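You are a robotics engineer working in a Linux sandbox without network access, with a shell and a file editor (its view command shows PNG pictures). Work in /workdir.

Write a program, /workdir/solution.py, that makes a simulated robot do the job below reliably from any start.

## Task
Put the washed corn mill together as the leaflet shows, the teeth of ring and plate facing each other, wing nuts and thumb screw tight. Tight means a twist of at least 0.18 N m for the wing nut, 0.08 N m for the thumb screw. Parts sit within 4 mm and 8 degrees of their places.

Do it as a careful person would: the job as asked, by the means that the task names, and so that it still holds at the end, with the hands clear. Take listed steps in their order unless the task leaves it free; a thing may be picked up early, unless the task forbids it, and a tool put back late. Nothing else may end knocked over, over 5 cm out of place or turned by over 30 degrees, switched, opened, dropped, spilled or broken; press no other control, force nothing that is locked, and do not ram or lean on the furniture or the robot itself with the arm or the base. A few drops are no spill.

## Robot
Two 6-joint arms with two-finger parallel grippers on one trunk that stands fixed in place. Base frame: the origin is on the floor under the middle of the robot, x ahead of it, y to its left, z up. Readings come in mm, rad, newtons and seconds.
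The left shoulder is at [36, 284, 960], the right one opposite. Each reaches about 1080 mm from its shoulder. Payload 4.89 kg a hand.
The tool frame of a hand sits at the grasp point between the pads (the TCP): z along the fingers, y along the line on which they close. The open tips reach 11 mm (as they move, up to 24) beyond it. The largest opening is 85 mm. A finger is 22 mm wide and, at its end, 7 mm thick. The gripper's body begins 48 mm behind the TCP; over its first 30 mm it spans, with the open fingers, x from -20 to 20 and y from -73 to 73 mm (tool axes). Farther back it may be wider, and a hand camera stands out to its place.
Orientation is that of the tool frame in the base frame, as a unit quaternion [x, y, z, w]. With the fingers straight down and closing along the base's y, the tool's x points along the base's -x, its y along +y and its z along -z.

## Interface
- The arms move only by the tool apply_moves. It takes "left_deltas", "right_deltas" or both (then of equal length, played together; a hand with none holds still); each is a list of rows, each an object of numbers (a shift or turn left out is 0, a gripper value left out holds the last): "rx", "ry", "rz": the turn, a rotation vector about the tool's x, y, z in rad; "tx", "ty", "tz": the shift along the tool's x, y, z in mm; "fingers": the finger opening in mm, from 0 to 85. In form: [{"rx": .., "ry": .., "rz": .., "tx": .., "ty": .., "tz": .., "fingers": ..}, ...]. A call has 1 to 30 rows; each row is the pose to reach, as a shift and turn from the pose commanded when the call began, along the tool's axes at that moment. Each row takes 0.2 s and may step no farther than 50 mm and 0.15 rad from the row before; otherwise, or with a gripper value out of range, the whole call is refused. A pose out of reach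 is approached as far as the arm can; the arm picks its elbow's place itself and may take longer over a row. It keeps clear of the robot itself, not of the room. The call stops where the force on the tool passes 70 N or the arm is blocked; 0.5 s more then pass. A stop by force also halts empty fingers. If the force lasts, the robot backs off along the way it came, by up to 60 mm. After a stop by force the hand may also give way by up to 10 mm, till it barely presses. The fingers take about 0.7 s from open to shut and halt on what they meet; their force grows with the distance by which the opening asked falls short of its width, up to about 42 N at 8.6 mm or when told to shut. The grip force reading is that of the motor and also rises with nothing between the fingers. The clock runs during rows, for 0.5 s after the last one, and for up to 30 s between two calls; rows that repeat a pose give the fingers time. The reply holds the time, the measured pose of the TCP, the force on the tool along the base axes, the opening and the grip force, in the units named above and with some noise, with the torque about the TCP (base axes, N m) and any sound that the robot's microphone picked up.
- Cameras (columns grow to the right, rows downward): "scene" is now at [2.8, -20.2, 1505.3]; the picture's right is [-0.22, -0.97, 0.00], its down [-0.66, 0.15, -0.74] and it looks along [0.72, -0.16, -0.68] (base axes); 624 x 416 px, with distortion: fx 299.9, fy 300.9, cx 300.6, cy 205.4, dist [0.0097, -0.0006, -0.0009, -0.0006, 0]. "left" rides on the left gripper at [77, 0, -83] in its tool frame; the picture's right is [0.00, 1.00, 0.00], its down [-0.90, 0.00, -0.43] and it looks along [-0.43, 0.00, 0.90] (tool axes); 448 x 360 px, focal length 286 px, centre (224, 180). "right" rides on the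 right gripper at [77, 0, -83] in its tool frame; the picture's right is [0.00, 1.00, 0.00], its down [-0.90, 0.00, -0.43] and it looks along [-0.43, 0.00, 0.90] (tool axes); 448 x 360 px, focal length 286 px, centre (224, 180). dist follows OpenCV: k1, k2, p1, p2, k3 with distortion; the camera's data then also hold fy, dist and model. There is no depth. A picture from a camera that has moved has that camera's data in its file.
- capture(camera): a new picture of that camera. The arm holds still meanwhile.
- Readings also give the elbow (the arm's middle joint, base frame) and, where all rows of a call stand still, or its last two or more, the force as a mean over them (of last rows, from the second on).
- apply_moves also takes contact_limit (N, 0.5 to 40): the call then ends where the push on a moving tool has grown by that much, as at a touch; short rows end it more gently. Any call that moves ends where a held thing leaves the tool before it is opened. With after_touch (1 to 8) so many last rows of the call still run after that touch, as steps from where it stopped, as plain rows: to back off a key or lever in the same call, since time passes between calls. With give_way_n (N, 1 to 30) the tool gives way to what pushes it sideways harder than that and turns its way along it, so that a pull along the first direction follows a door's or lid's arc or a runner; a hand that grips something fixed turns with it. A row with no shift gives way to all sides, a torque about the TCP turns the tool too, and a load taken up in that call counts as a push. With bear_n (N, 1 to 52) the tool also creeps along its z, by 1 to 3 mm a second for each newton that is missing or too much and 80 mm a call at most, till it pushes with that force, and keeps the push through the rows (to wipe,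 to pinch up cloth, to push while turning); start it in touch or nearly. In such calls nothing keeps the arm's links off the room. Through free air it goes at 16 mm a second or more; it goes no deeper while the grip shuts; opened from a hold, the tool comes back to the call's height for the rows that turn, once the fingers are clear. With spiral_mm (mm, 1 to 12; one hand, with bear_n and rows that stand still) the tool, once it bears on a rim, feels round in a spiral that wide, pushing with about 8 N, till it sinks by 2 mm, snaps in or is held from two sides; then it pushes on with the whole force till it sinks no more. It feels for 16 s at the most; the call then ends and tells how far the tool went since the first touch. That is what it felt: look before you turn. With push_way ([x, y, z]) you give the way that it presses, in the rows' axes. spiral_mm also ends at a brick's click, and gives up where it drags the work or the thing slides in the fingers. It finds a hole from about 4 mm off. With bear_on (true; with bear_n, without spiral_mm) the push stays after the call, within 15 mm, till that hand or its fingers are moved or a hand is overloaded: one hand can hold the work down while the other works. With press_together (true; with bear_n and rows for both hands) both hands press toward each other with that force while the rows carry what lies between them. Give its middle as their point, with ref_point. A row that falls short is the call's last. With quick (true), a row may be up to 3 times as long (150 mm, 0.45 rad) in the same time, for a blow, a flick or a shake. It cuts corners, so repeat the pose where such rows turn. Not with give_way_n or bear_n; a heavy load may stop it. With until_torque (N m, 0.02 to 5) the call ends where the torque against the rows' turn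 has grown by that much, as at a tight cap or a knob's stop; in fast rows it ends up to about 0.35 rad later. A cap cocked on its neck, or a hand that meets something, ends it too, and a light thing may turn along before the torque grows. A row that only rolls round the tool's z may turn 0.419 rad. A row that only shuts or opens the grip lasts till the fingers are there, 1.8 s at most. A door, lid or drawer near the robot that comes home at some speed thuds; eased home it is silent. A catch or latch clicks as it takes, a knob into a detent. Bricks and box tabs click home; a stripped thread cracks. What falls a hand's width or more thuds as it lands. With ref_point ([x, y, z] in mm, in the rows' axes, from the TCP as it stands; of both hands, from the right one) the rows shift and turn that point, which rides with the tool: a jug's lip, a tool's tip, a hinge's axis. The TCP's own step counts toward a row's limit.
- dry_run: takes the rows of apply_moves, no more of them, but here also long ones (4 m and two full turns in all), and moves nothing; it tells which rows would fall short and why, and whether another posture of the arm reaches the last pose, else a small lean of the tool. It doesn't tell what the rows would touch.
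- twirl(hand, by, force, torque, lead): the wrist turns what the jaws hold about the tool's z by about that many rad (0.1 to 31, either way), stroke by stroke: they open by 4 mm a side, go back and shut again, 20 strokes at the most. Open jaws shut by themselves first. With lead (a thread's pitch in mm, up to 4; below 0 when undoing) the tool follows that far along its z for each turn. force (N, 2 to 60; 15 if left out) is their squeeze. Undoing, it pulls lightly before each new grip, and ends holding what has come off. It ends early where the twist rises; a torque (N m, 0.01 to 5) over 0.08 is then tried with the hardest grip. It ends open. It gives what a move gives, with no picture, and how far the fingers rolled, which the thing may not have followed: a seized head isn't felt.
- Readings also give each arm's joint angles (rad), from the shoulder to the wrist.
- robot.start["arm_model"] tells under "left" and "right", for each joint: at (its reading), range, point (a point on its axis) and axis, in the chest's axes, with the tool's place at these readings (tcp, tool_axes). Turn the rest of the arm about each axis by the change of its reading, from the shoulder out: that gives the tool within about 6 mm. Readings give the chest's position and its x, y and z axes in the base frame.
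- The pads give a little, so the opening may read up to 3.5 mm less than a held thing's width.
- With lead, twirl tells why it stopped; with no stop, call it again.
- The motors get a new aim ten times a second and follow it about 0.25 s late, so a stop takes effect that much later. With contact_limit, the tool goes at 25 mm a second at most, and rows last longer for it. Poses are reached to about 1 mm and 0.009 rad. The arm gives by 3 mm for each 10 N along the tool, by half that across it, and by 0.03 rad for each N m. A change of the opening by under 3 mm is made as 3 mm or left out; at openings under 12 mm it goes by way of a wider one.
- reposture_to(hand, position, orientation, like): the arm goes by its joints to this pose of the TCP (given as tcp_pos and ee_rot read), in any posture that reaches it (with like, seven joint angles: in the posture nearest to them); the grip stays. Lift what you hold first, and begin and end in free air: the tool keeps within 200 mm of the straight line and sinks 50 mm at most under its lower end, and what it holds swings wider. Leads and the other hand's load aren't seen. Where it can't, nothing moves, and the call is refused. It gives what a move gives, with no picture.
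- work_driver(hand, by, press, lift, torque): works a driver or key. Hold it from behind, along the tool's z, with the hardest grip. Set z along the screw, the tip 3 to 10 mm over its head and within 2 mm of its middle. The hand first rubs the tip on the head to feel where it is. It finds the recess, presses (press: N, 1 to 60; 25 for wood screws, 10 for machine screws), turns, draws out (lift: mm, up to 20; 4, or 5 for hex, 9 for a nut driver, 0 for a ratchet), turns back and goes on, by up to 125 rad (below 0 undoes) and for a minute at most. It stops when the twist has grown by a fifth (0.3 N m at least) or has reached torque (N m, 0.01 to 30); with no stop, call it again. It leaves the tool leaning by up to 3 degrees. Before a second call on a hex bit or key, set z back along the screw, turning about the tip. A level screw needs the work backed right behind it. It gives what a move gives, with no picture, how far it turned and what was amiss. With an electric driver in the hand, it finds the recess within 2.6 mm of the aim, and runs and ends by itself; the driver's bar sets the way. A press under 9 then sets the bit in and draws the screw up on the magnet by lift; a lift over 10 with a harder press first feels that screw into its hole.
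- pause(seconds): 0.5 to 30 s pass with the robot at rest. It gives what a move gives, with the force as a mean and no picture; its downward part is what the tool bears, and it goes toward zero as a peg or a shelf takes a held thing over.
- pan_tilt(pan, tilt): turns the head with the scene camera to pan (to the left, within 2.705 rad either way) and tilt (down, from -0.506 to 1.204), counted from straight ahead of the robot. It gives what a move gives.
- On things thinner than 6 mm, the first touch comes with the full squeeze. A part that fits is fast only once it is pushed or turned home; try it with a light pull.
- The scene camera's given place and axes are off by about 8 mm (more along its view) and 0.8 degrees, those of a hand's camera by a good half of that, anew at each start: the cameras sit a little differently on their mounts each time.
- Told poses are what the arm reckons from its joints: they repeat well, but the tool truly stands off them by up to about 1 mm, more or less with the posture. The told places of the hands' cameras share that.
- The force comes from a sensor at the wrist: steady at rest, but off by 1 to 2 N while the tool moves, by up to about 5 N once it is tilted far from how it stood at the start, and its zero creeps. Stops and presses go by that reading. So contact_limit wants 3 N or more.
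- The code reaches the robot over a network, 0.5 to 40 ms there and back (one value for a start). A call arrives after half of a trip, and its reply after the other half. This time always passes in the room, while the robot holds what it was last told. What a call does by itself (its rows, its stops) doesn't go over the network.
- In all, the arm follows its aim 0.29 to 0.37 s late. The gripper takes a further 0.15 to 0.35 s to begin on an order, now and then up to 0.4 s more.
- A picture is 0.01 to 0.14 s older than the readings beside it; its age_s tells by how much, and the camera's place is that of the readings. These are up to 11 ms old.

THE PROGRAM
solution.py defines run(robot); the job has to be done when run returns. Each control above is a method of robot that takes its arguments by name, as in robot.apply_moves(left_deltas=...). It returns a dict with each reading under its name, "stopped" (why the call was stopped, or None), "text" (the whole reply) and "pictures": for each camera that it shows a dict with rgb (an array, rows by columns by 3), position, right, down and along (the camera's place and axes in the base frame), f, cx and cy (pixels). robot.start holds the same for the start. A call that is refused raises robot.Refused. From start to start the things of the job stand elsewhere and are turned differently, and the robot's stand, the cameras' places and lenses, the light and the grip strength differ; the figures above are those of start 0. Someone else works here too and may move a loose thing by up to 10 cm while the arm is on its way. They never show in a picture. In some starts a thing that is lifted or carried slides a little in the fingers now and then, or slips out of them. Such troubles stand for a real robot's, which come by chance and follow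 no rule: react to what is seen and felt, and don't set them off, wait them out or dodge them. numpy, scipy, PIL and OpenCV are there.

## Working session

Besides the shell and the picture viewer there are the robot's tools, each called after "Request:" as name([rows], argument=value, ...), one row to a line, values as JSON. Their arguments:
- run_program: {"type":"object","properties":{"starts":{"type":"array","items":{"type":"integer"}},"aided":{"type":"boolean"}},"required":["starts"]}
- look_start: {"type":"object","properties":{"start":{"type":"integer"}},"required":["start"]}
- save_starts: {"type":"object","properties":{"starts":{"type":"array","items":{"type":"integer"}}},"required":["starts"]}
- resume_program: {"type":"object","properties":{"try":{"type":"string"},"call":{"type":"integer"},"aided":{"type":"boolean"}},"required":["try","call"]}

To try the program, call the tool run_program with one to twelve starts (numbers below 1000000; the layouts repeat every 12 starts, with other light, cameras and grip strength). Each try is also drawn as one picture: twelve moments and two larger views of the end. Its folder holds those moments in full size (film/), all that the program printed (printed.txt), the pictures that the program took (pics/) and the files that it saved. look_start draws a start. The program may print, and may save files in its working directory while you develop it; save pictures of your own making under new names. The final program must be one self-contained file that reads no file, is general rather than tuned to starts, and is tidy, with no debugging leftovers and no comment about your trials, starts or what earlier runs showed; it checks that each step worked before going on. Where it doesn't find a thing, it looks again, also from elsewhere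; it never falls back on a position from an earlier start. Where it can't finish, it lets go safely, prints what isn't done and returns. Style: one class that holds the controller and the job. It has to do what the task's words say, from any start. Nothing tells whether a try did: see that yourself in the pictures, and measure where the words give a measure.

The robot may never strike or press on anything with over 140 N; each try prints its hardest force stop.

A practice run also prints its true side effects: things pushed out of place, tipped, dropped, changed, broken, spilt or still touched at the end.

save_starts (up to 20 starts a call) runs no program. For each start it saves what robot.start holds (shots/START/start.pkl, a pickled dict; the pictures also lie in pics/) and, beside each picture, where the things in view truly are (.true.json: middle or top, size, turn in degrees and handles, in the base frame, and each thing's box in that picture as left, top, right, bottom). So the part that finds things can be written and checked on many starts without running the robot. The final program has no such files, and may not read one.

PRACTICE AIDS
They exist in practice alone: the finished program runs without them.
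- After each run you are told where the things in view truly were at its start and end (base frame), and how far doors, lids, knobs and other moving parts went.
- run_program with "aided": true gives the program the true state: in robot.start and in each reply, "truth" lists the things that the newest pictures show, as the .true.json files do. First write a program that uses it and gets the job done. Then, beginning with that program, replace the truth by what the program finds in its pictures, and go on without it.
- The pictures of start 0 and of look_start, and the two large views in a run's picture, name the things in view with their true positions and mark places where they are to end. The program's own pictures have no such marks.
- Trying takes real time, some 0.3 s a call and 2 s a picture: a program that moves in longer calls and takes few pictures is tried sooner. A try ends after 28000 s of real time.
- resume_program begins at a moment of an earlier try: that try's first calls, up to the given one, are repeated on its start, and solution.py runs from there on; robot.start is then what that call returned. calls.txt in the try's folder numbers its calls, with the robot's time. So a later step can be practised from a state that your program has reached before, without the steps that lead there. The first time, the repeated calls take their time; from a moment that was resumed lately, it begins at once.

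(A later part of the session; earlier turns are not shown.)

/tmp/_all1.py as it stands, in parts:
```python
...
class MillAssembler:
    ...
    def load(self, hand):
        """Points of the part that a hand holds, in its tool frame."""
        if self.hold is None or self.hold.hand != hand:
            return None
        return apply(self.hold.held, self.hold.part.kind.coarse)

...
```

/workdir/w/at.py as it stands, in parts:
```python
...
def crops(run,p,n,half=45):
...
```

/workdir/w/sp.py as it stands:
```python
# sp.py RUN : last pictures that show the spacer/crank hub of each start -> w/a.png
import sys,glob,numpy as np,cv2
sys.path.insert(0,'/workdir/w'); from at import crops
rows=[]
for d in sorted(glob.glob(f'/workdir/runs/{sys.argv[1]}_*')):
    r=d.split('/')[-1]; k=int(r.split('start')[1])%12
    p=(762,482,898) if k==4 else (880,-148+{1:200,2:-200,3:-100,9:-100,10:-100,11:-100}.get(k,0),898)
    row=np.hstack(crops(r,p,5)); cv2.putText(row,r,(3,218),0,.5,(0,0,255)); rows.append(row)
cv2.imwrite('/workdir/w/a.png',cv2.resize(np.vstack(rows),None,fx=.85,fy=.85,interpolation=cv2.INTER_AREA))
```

```bash
cd /workdir; python w/sp.py 045; python - <<'E'
import sys,numpy as np,cv2
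sys.path.insert(0,'/workdir/w'); from at import crops
rows=[np.hstack(crops('044_start140006',(880,-195,888),12,40)[i:i+6]) for i in (0,6)]+[np.hstack(crops('045_start180006',(880,5,888),12,40)[i:i+6]) for i in (0,6)]
cv2.imwrite('/workdir/w/b.png',cv2.resize(np.vstack(rows),None,fx=.8,fy=.8,interpolation=cv2.INTER_AREA))
E
head -5 runs/045_start180006/calls.txt | cut -c1-300; cat src/i_threads.py
```

```text
1 3.3 s apply_moves
2 4.2 s apply_moves
3 6.6 s apply_moves
4 7.5 s apply_moves
5 8.5 s pan_tilt

    # -------------------------------------------------------------------------------- threads

    def plan_turning(self, part):
        """A hand and a tool pose, as upright as can be, in which the fingers straddle the seated
        nut or screw and the wrist has a whole stroke before it."""
        thread, options = part.thread, []
        centre = self.seat_of(part)[0][:3, 3] + thread.high * Z
        for lean, hand, swerve in itertools.product(np.arange(0, 25, 2), self.hands, (0, 0.4, -0.4, 1, -1)):
            homeward = apply(MIRROR[hand], ARM_BASE) - centre
            back = direction(np.arctan2(homeward[1], homeward[0]) + swerve, lean * DEG)
            tool = frame(-back, Y, centre + (tip_reach(thread.fork) + thread.low - thread.high) * back)
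            joints = joints_for(hand, tool)
            if joints is not None:
                unwound = joints[5] * (1 if hand == "left" else -1) - STROKE / 2
                options.append((lean + 6 * strain(joints), hand, tool @ turn(unwound * Z)))
        boxes = hand_boxes(thread.fork, thread.fork)
        for _, hand, start in sorted(options, key=by_score):
            tools = [shift(height * Z) @ start @ turn(roll * Z) @ shift(-lift * Z)
                     for roll in np.linspace(0, STROKE, 12) for height, lift in ((0, 0), (8, OVER_THE_WINGS))]
            if all(self.posture_at(hand, 1, tool) is not None and self.hand_clearance(tool, boxes, 2) >= 2
                   for tool in tools):
                print("  turning", hand, round(np.arccos(-start[2, 2]) / DEG), joints_for(hand, start))  #DBG
                return hand, start
        raise Setback(f"no hand can turn the {part.kind.name}")

    def twist(self, hand, centre):
        """The torque with which a part on an upright thread resists being tightened."""
        return (self.torque(hand) + np.cross(self.tool(hand)[:3, 3] - centre, self.force(hand)) / 1000)[2]

    def roll(self, hand, angle, step=0.39, **options):
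        """Rolls the tool round its fingers. Gives the angle by which it fell short."""
        goal, count = self.aim[hand] @ turn(angle * Z), int(abs(angle) / step) + 1
        self.send(hand, [goal @ turn(-left * Z) for left in np.linspace(angle, 0, count + 1)[1:]], **options)
        return wrap(turn_of(inverse(self.aim[hand]) @ goal)[2] - angle / 2) + angle / 2

    def turn_firmly(self, part, hand):
        """Grips the wings and turns them bit by bit until they resist well beyond what counts as
        tight. Gives the angle turned."""
        thread, centre, angle = part.thread, part.pose[:3, 3], 0.0
        self.follow(hand, [self.aim[hand] @ shift((thread.low - thread.high) * Z)])
        at_rest = self.twist(hand, centre)
        self.set_fingers(hand, 0)
        while angle < PLAY and (twist := self.twist(hand, centre) - at_rest) < 1.9 * thread.twist:
            bit = 0.04 if twist < 1.3 * thread.twist else 0.02
            angle += bit
            self.send(hand, [self.aim[hand] @ turn(bit * Z)] * 3)
            print("   firm", round(angle, 2), round(self.twist(hand, centre) - at_rest, 3), self.torque(hand), self.force(hand), self.opening(hand))  #DBG
        reached = self.twist(hand, centre)
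        self.set_fingers(hand, thread.fork)
        part.tight = reached - self.twist(hand, centre) > 1.5 * thread.twist
        print("   released", reached - self.twist(hand, centre))  #DBG
        return angle

    def tighten(self, part):
        """Runs a nut or screw down between loose fingers, half a turn to the stroke, and turns it
        tight."""
        thread, seat = part.thread, self.seat_of(part)[0]
        self.map_obstacles(part)
        hand, start = self.plan_turning(part)
        start = shift((part.pose - seat)[:3, 3] * (0.5, 0.5, 0)) @ start
        wings = start[:3, :3].T @ part.pose[:3, 0]
        angle, height = np.arctan2(wings[1], wings[0]) % np.pi, part.pose[2, 3] - seat[2, 3]
        over = shift(-OVER_THE_WINGS * Z)
        self.map_obstacles()
        self.set_fingers(hand, thread.fork)
        self.reach_in(hand, shift(height * Z) @ start @ turn(angle * Z) @ over)
        for _ in range(26):
            tool = shift(height * Z) @ start @ turn(angle * Z)
            self.carry(hand, [tool], step=5, contact_limit=8)
            short = self.roll(hand, STROKE - angle, 0.36 if height > 2 else 0.15, until_torque=0.7 * thread.twist)
            print("   stroke", round(height, 1), round(angle / DEG), round(short / DEG), self.force(hand), self.torque(hand), self.opening(hand))  #DBG
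            turned = np.pi - angle - short
            if self.state["stopped"]:
                turned = max(turned, 0.0)
                self.roll(hand, angle + turned - (STROKE - short))
                turned += self.turn_firmly(part, hand)
                short = STROKE - angle - turned
            angle = (angle + turned + 0.05) % np.pi - 0.05
            height = 0.0 if part.tight else max(height - thread.pitch * turned / (2 * np.pi), 0.0)
            part.pose = frame(Z, (start @ turn(angle * Z))[:3, 1], (*part.pose[:2, 3], seat[2, 3] + height))
            self.follow(hand, [self.aim[hand] @ over])
            if part.tight:
                break
            self.roll(hand, angle - (STROKE - short))
        self.get_clear(hand)
        if not part.tight:
            raise Setback(f"the {part.kind.name} does not get tight")
```

View /workdir/w/a.png

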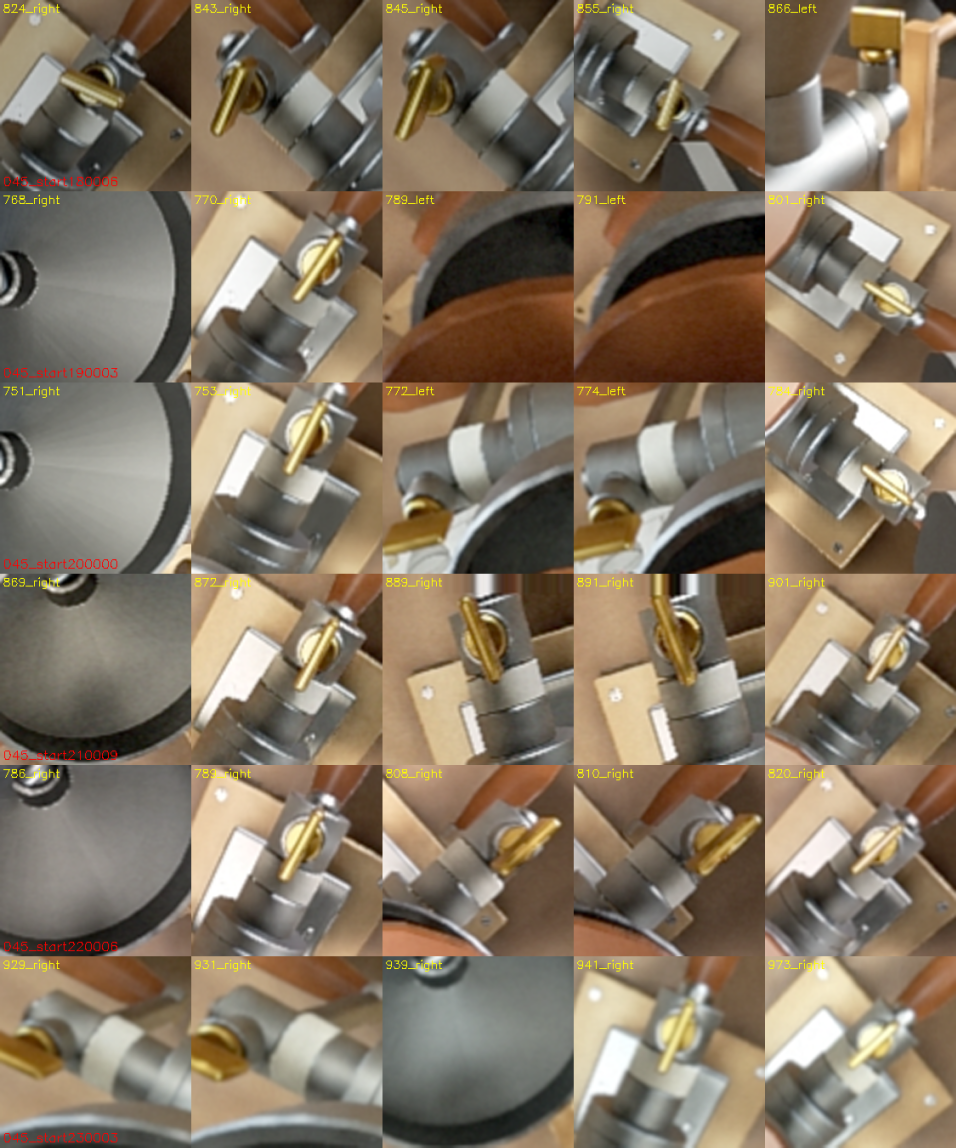

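View /workdir/w/b.png

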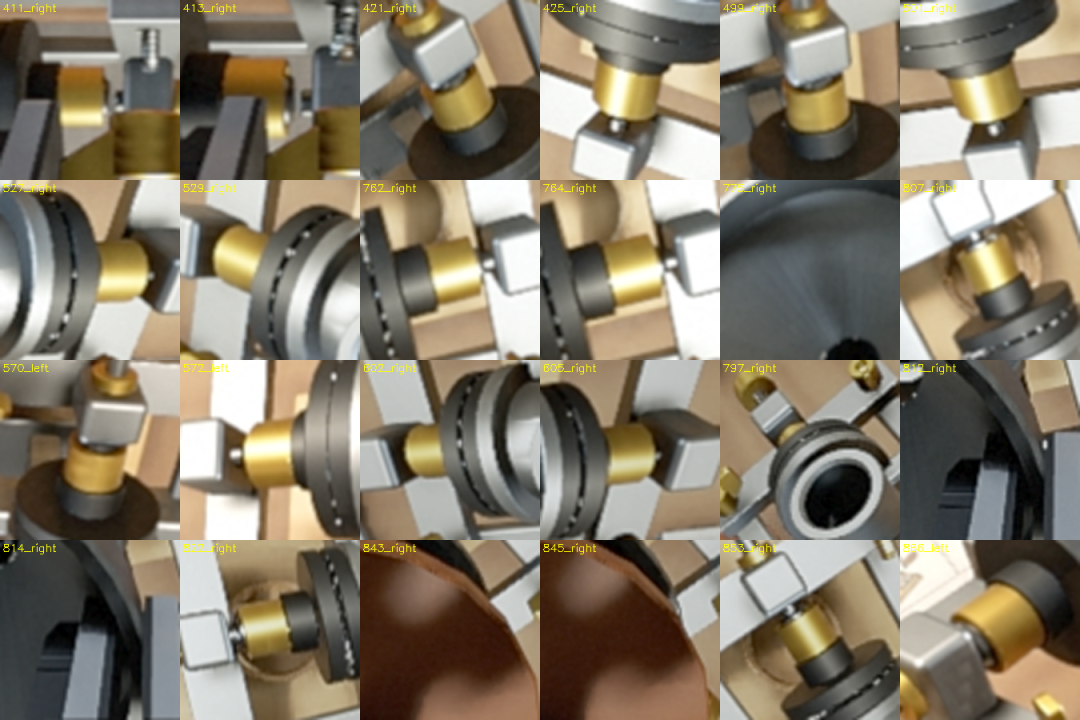

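```bash
cd /workdir; python - <<'E'
import sys,numpy as np,cv2,glob,json
def top(f,p,half=22,s=4):
    d=json.load(open(f)); R=np.array([d['right'],d['down'],d['along']])
    u=np.arange(-half,half,1/s); Y,X=np.meshgrid(-u,-u)
    P=np.stack([X+p[0],Y+p[1],0*X+p[2]],-1); v=(P-d['position'])@R.T
    c=v[len(u)//2,len(u)//2]
    uv=v[...,:2]/v[...,2:]*d['f']+(d['cx'],d['cy']); m=uv[len(u)//2,len(u)//2]
    if not(150<c[2]<300 and 100<m[0]<348 and 80<m[1]<260): return None
    im=cv2.remap(cv2.imread(f[:-4]+'png'),uv[...,0].astype('f4'),uv[...,1].astype('f4'),cv2.INTER_CUBIC)
    im=(255*(im/255.)**.7).astype(np.uint8); cv2.putText(im,f.split('/')[-1][:-5],(3,14),0,.45,(0,255,255)); return im
rows=[]
for r,dy in (('045_start180006',0),('045_start190003',0),('045_start200000',0),('045_start210009',-100),('044_start120000',0)):
    F=sorted(glob.glob(f'runs/{r}/pics/*.json'),key=lambda f:int(f.split('/')[-1].split('_')[0]))
    ims=[im for f in F for im in [top(f,(880,-158+dy,933))] if im is not None][-9:-3]
    rows.append(np.hstack(ims))
cv2.imwrite('w/a.png',np.vstack(rows))
E
grep -n "thread=\|def thread\|THREAD\|STROKE =\|PLAY =" src/*.py | head -20
```

```text
src/b_models.py:235:NUT_THREAD = SimpleNamespace(started=5.3, pitch=1.0, fork=22.0, low=9.0, high=14.0, twist=0.18)
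src/b_models.py:236:SCREW_THREAD = SimpleNamespace(started=2.7, pitch=1.0, fork=18.0, low=8.0, high=8.0, twist=0.08)
src/b_models.py:242:    def part(name, seat, out, guided, clear=0.0, on=None, thread=None):
src/b_models.py:244:                               clear=max(clear, guided) + 10, thread=thread,
src/b_models.py:258:            *[part("wing nut", shift((s * STUD_X, STUD_Y, STUD_FOOT + 8.8)), Z, 12.3, thread=NUT_THREAD)
src/b_models.py:262:            part("thumb screw", shift(23.9 * Z), Z, 9.4, on=crank, thread=SCREW_THREAD),
src/c_arm.py:208:PLAY = 38 * DEG  # how far loose fingers turn before they take the wings along
src/c_arm.py:209:STROKE = np.pi + PLAY
```

View /workdir/w/a.png

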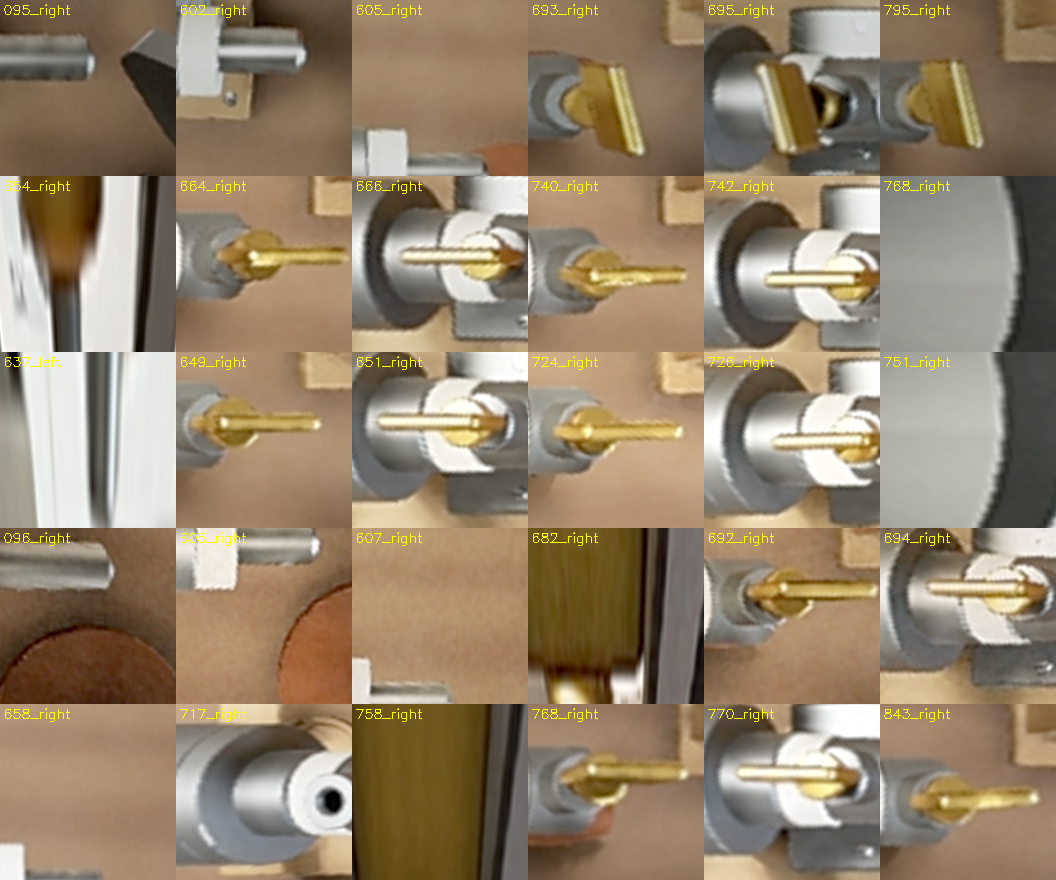

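```bash
cd /workdir; cmp solution.py w/final_v3.py && echo same; grep -n -i -E "\b(trial|earlier run|layout|practice|debug|truth|todo|pickle|imwrite)\b" solution.py; grep -n "^class \|^def run" solution.py; grep -n "#" solution.py | cut -c1-150 | head -50; sed -n 1,30p solution.py; sed -n 1,50p src/b_models.py
```

```text
same
1291:        trial = (Rotation.from_rotvec(random.normal(size=offsets.shape) * shake).as_matrix() @ axes,
1293:        tried = covered(*trial)
1295:        axes[better], offsets[better], scores[better] = trial[0][better], trial[1][better], tried[better]
1617:            trial = path[:first + 1] + [via] + path[last:]
1618:            if (risk(trial) < least and self.leg_is_clear(hand, path[first], via)
1620:                path, least = trial, risk(trial)
1403:class Setback(Exception):
1407:class Mishap(Setback):
1411:class MillAssembler:
2873:def run(robot):
31:# ---------------------------------------------------------------------------------------- poses
133:# --------------------------------------------------------------------------------------- solids
272:# ------------------------------------------------------------------------- the mill and its parts
275:AXIS = 149.8  # the height of the barrel's axis over the table
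279:RING_DROP = 12.5  # how much lower the ring hangs on the shaft than on its spigot
281:FLOORS = (((RACK_X - 32.7, RACK_X + 32.7), (-348.3, 270.9), (0, RACK_TOP)),  # rack
282:          ((-64.9, 64.9), (-119.7, 85.7), (0, BOARD_TOP)),                   # mill's board
283:          ((20.2, 69), (-314.6, -255.2), (0, 7.6)))                          # foot of crank stand
285:# Where parts are looked for, and from where (azimuths and leans in degrees), in the bench frame.
291:PERCHED = 55.0  # a part whose middle is higher than this does not lie on the table
292:SAFE_AREA = np.array([(-170, -400), (30, 300)])  # well away from the table's edges, and in reach
301:    boxes = [(level, (-295, -548, -740), (520, 915, 0)),          # table
302:             (level, (-360, 950, -740), (600, 1500, 1200)),       # side wall
303:             (level, (-250, 535, 0), (40, 900, 175)),             # pump
304:             (level, (-215, 363, 0), (5, 540, 26)),               # tray and impeller
305:             (pump_leaflet, (0, -215, 0), (140, 215, 305)),       # the leaflets with their props
307:             (stairs, (-101, -1500, -3), (600, 1500, 400)),       # stringers
308:             (stairs, (-250, -1500, 105), (600, 1500, 1200))]     # treads and railing
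498:# How the crank hangs on its peg and the ring stands in its slot, if the pictures show them there.
502:# A threaded part is started this deep. It is run down by fingers that stand `fork` apart, with
503:# their tips `low` over its base, and tightened to its twist (N m) with the tips `high` over it.
537:# ------------------------------------------------------------------------------------------ arms
538:# Joint vectors hold the six joints that move. The left arm is the mirror image of the right one.
545:STRAIGHT_WRIST = 0.22  # with the fifth joint nearer to zero, a tool pose leaves the posture open
552:FOLDED = np.array([-0.7, -0.5, 2.1, 1.6, 1.57, 0.0])  # out of the head camera's sight
555:TRAVEL_HEIGHT = TABLE_TOP + 90  # above every loose part, wherever it may have been put
556:CARRY_HEIGHT = TABLE_TOP + 40  # a load is kept low, where a fall does little harm
604:    links = ((0, 0.125, 1, 8, 70), (1, 0.33, 1, 3, 86), (2, 0.06, 0.94, 15, 58),  # link, from, to, count, radius
613:LONG_LINKS = slice(0, 29)  # the balls of the upper arm and forearm, which the hand can fold onto
629:PADS = [0, 7]  # their numbers among the hand's boxes
733:# ---------------------------------------------------------------------------------------- grasps
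735:ROOM_TO_OPEN = 10.0  # the fingers come and go this much wider than the part
737:CARRY_COST = 4.0  # what one more carry costs by itself
738:PATIENCE = 36  # so many steps are spent on one part at the most
739:AWKWARD = 8.0  # a carry that costs more is done only where nothing easier is found
740:PUSH_LEANS = 1, 15, 30, 40, 48, 56, 62, 68  # of shut fingers that push a part, in degrees
741:OVER_THE_WINGS = 18.0  # the lift that takes the finger tips off a nut or screw
742:PLAY = 38 * DEG  # how far loose fingers turn before they take the wings along
745:# The offsets at which a seat is felt for, and the ways in which a part may slide between the pads.
893:# ---------------------------------------------------------------------------------------- vision
895:LIKE_ENOUGH, PLAINLY_LIKE = 0.17, 0.33  # likenesses
896:SHOWN_ENOUGH, STILL_THERE = 0.25, 0.37  # shares of an outline
1416:        self.state = dict(robot.start)  # the latest readings
1418:        self.aim = {hand: self.tool(hand) for hand in HANDS}  # the commanded tool poses
1421:        self.mount = dict(self.told_mount)  # the hand cameras' calibrated poses in the tool frames
1422:        self.hands = []  # those that reach the mill and are calibrated
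1424:        self.doubted = []  # parts that have to be looked at before anything else is done
1425:        self.hold = None  # the part that is held, and how
1428:        self.cloud = None  # points on the mill, the stands and the parts
1429:        self.tall_things = None  # the ground plan of the taller ones
"""Puts the corn mill together with two arms, the head camera and the two hand cameras.

The mill and its parts are modelled as solids and found by fitting their outlines to pictures. For
each part, in the leaflet's order, a hand, a grasp and a clear way are planned, with a stop on the
table where it needs a new grip. The part is pushed home by feel and then looked at in its seat;
nuts and screw are turned until the wrist feels that they are tight. After any setback the robot
looks again and goes on from what it sees.

Lengths are in mm, angles in rad, and poses are 4 x 4 matrices in the robot's base frame unless
their name says otherwise. The bench frame has its origin on the table top under the face of the
mill's flange: x points to the back of the table, y along the barrel toward its mouth, z up.
"""
import heapq
import itertools
from functools import partial
from types import SimpleNamespace

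import cv2
import numpy as np
from scipy.ndimage import gaussian_filter
from scipy.sparse.csgraph import dijkstra
from scipy.spatial import ConvexHull, cKDTree
from scipy.spatial.transform import Rotation

X, Y, Z = np.eye(3)
HANDS = ("left", "right")
DEG = np.pi / 180
BOX_CORNERS = np.array(list(itertools.product((0, 1), repeat=3)))




# ------------------------------------------------------------------------- the mill and its parts

TABLE_TOP = 740.0
AXIS = 149.8  # the height of the barrel's axis over the table
STUD_X, STUD_Y, STUD_FOOT, STUD_TOP = 52.2, 58.6, AXIS - 24.4, AXIS - 3.3
THROAT_Y, THROAT_TOP = -45.1, AXIS + 41.4
RACK_X, RACK_TOP, BOARD_TOP = -205.1, 7.6, 10.3
RING_DROP = 12.5  # how much lower the ring hangs on the shaft than on its spigot
LEAFLET_LEAN = 0.47
FLOORS = (((RACK_X - 32.7, RACK_X + 32.7), (-348.3, 270.9), (0, RACK_TOP)),  # rack
          ((-64.9, 64.9), (-119.7, 85.7), (0, BOARD_TOP)),                   # mill's board
          ((20.2, 69), (-314.6, -255.2), (0, 7.6)))                          # foot of crank stand

# Where parts are looked for, and from where (azimuths and leans in degrees), in the bench frame.
WORK_AREA = np.arange(-290, 280, 3), np.arange(-540, 530, 3)
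ON_THE_MILL = np.arange(-90, 91, 5), np.arange(-190, 170, 5), np.arange(60, 300, 5)
SCAN_POINTS = np.array([(-180, -90, 0), (-180, -270, 0), (-180, -450, 0), (50, -430, 0), (50, -220, 0),
                        (-180, 90, 0), (-180, 270, 0), (50, 300, 0), (50, 130, 0)], float)
ROUND_THE_MILL = (95, 55), (150, 50), (205, 50), (265, 55)
PERCHED = 55.0  # a part whose middle is higher than this does not lie on the table
SAFE_AREA = np.array([(-170, -400), (30, 300)])  # well away from the table's edges, and in reach


def room_boxes(leaflet, doubt=10.0):
    """What stands round the mill's end of the table, as (pose, low, high) in the bench frame. The
    leaflet may be nearer than its pose says by the doubt."""
    level = pose()
    stairs = shift((0, -369, 577)) @ turn(0.574 * X)
    pump_leaflet = shift((142, 386, 0)) @ turn(LEAFLET_LEAN * Y)
    boxes = [(level, (-295, -548, -740), (520, 915, 0)),          # table
             (level, (-360, 950, -740), (600, 1500, 1200)),       # side wall
             (level, (-250, 535, 0), (40, 900, 175)),             # pump
             (level, (-215, 363, 0), (5, 540, 26)),               # tray and impeller
             (pump_leaflet, (0, -215, 0), (140, 215, 305)),       # the leaflets with their props
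             (leaflet, (-doubt, -222, -3), (140, 222, 310)),
             (stairs, (-101, -1500, -3), (600, 1500, 400)),       # stringers
             (stairs, (-250, -1500, 105), (600, 1500, 1200))]     # treads and railing
    boxes += [(level, *np.transpose(spans)) for spans in FLOORS]
    return (np.array([inverse(b[0]) for b in boxes]), np.array([b[1] for b in boxes], float),
            np.array([b[2] for b in boxes], float))


def mill_body():
    """Barrel, throat, column and brackets with their studs, on the board with the ring for the cup."""
    on_axis = (0, AXIS)
    column = [((-89.6, 20), (-38.4, 20)), ((-73.7, 48.5), (-48.4, 48.5)),
              ((-70.1, 100), (-44.4, 100)), ((-76.3, 128.2), (-28.5, 128.2))]
    pieces = [rod(1, (-84, 7.1), 37, "steel", on_axis, bore=33),
```

View /workdir/runs/045_start180006/film.png

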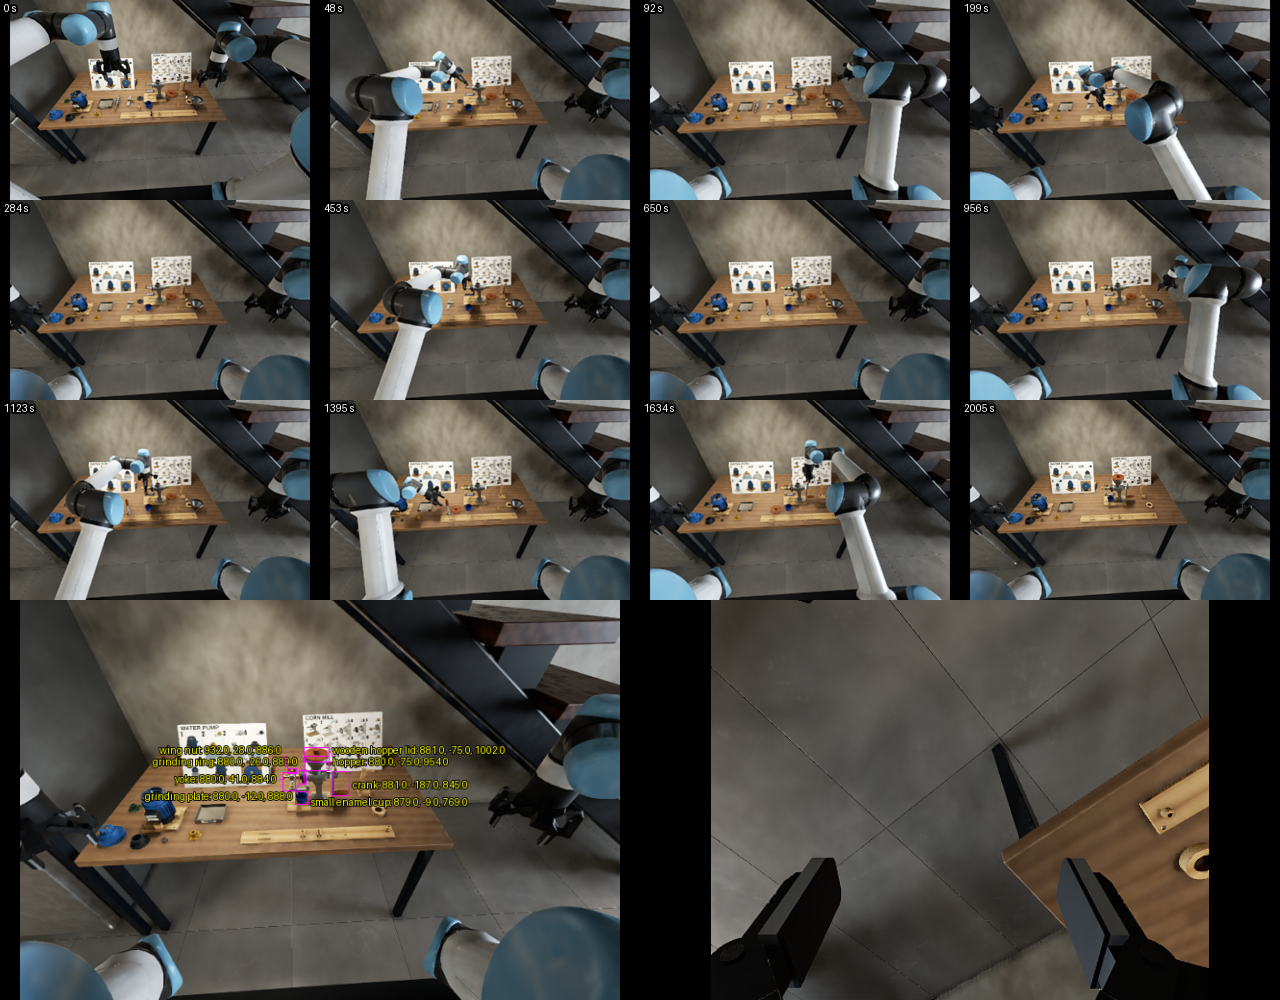

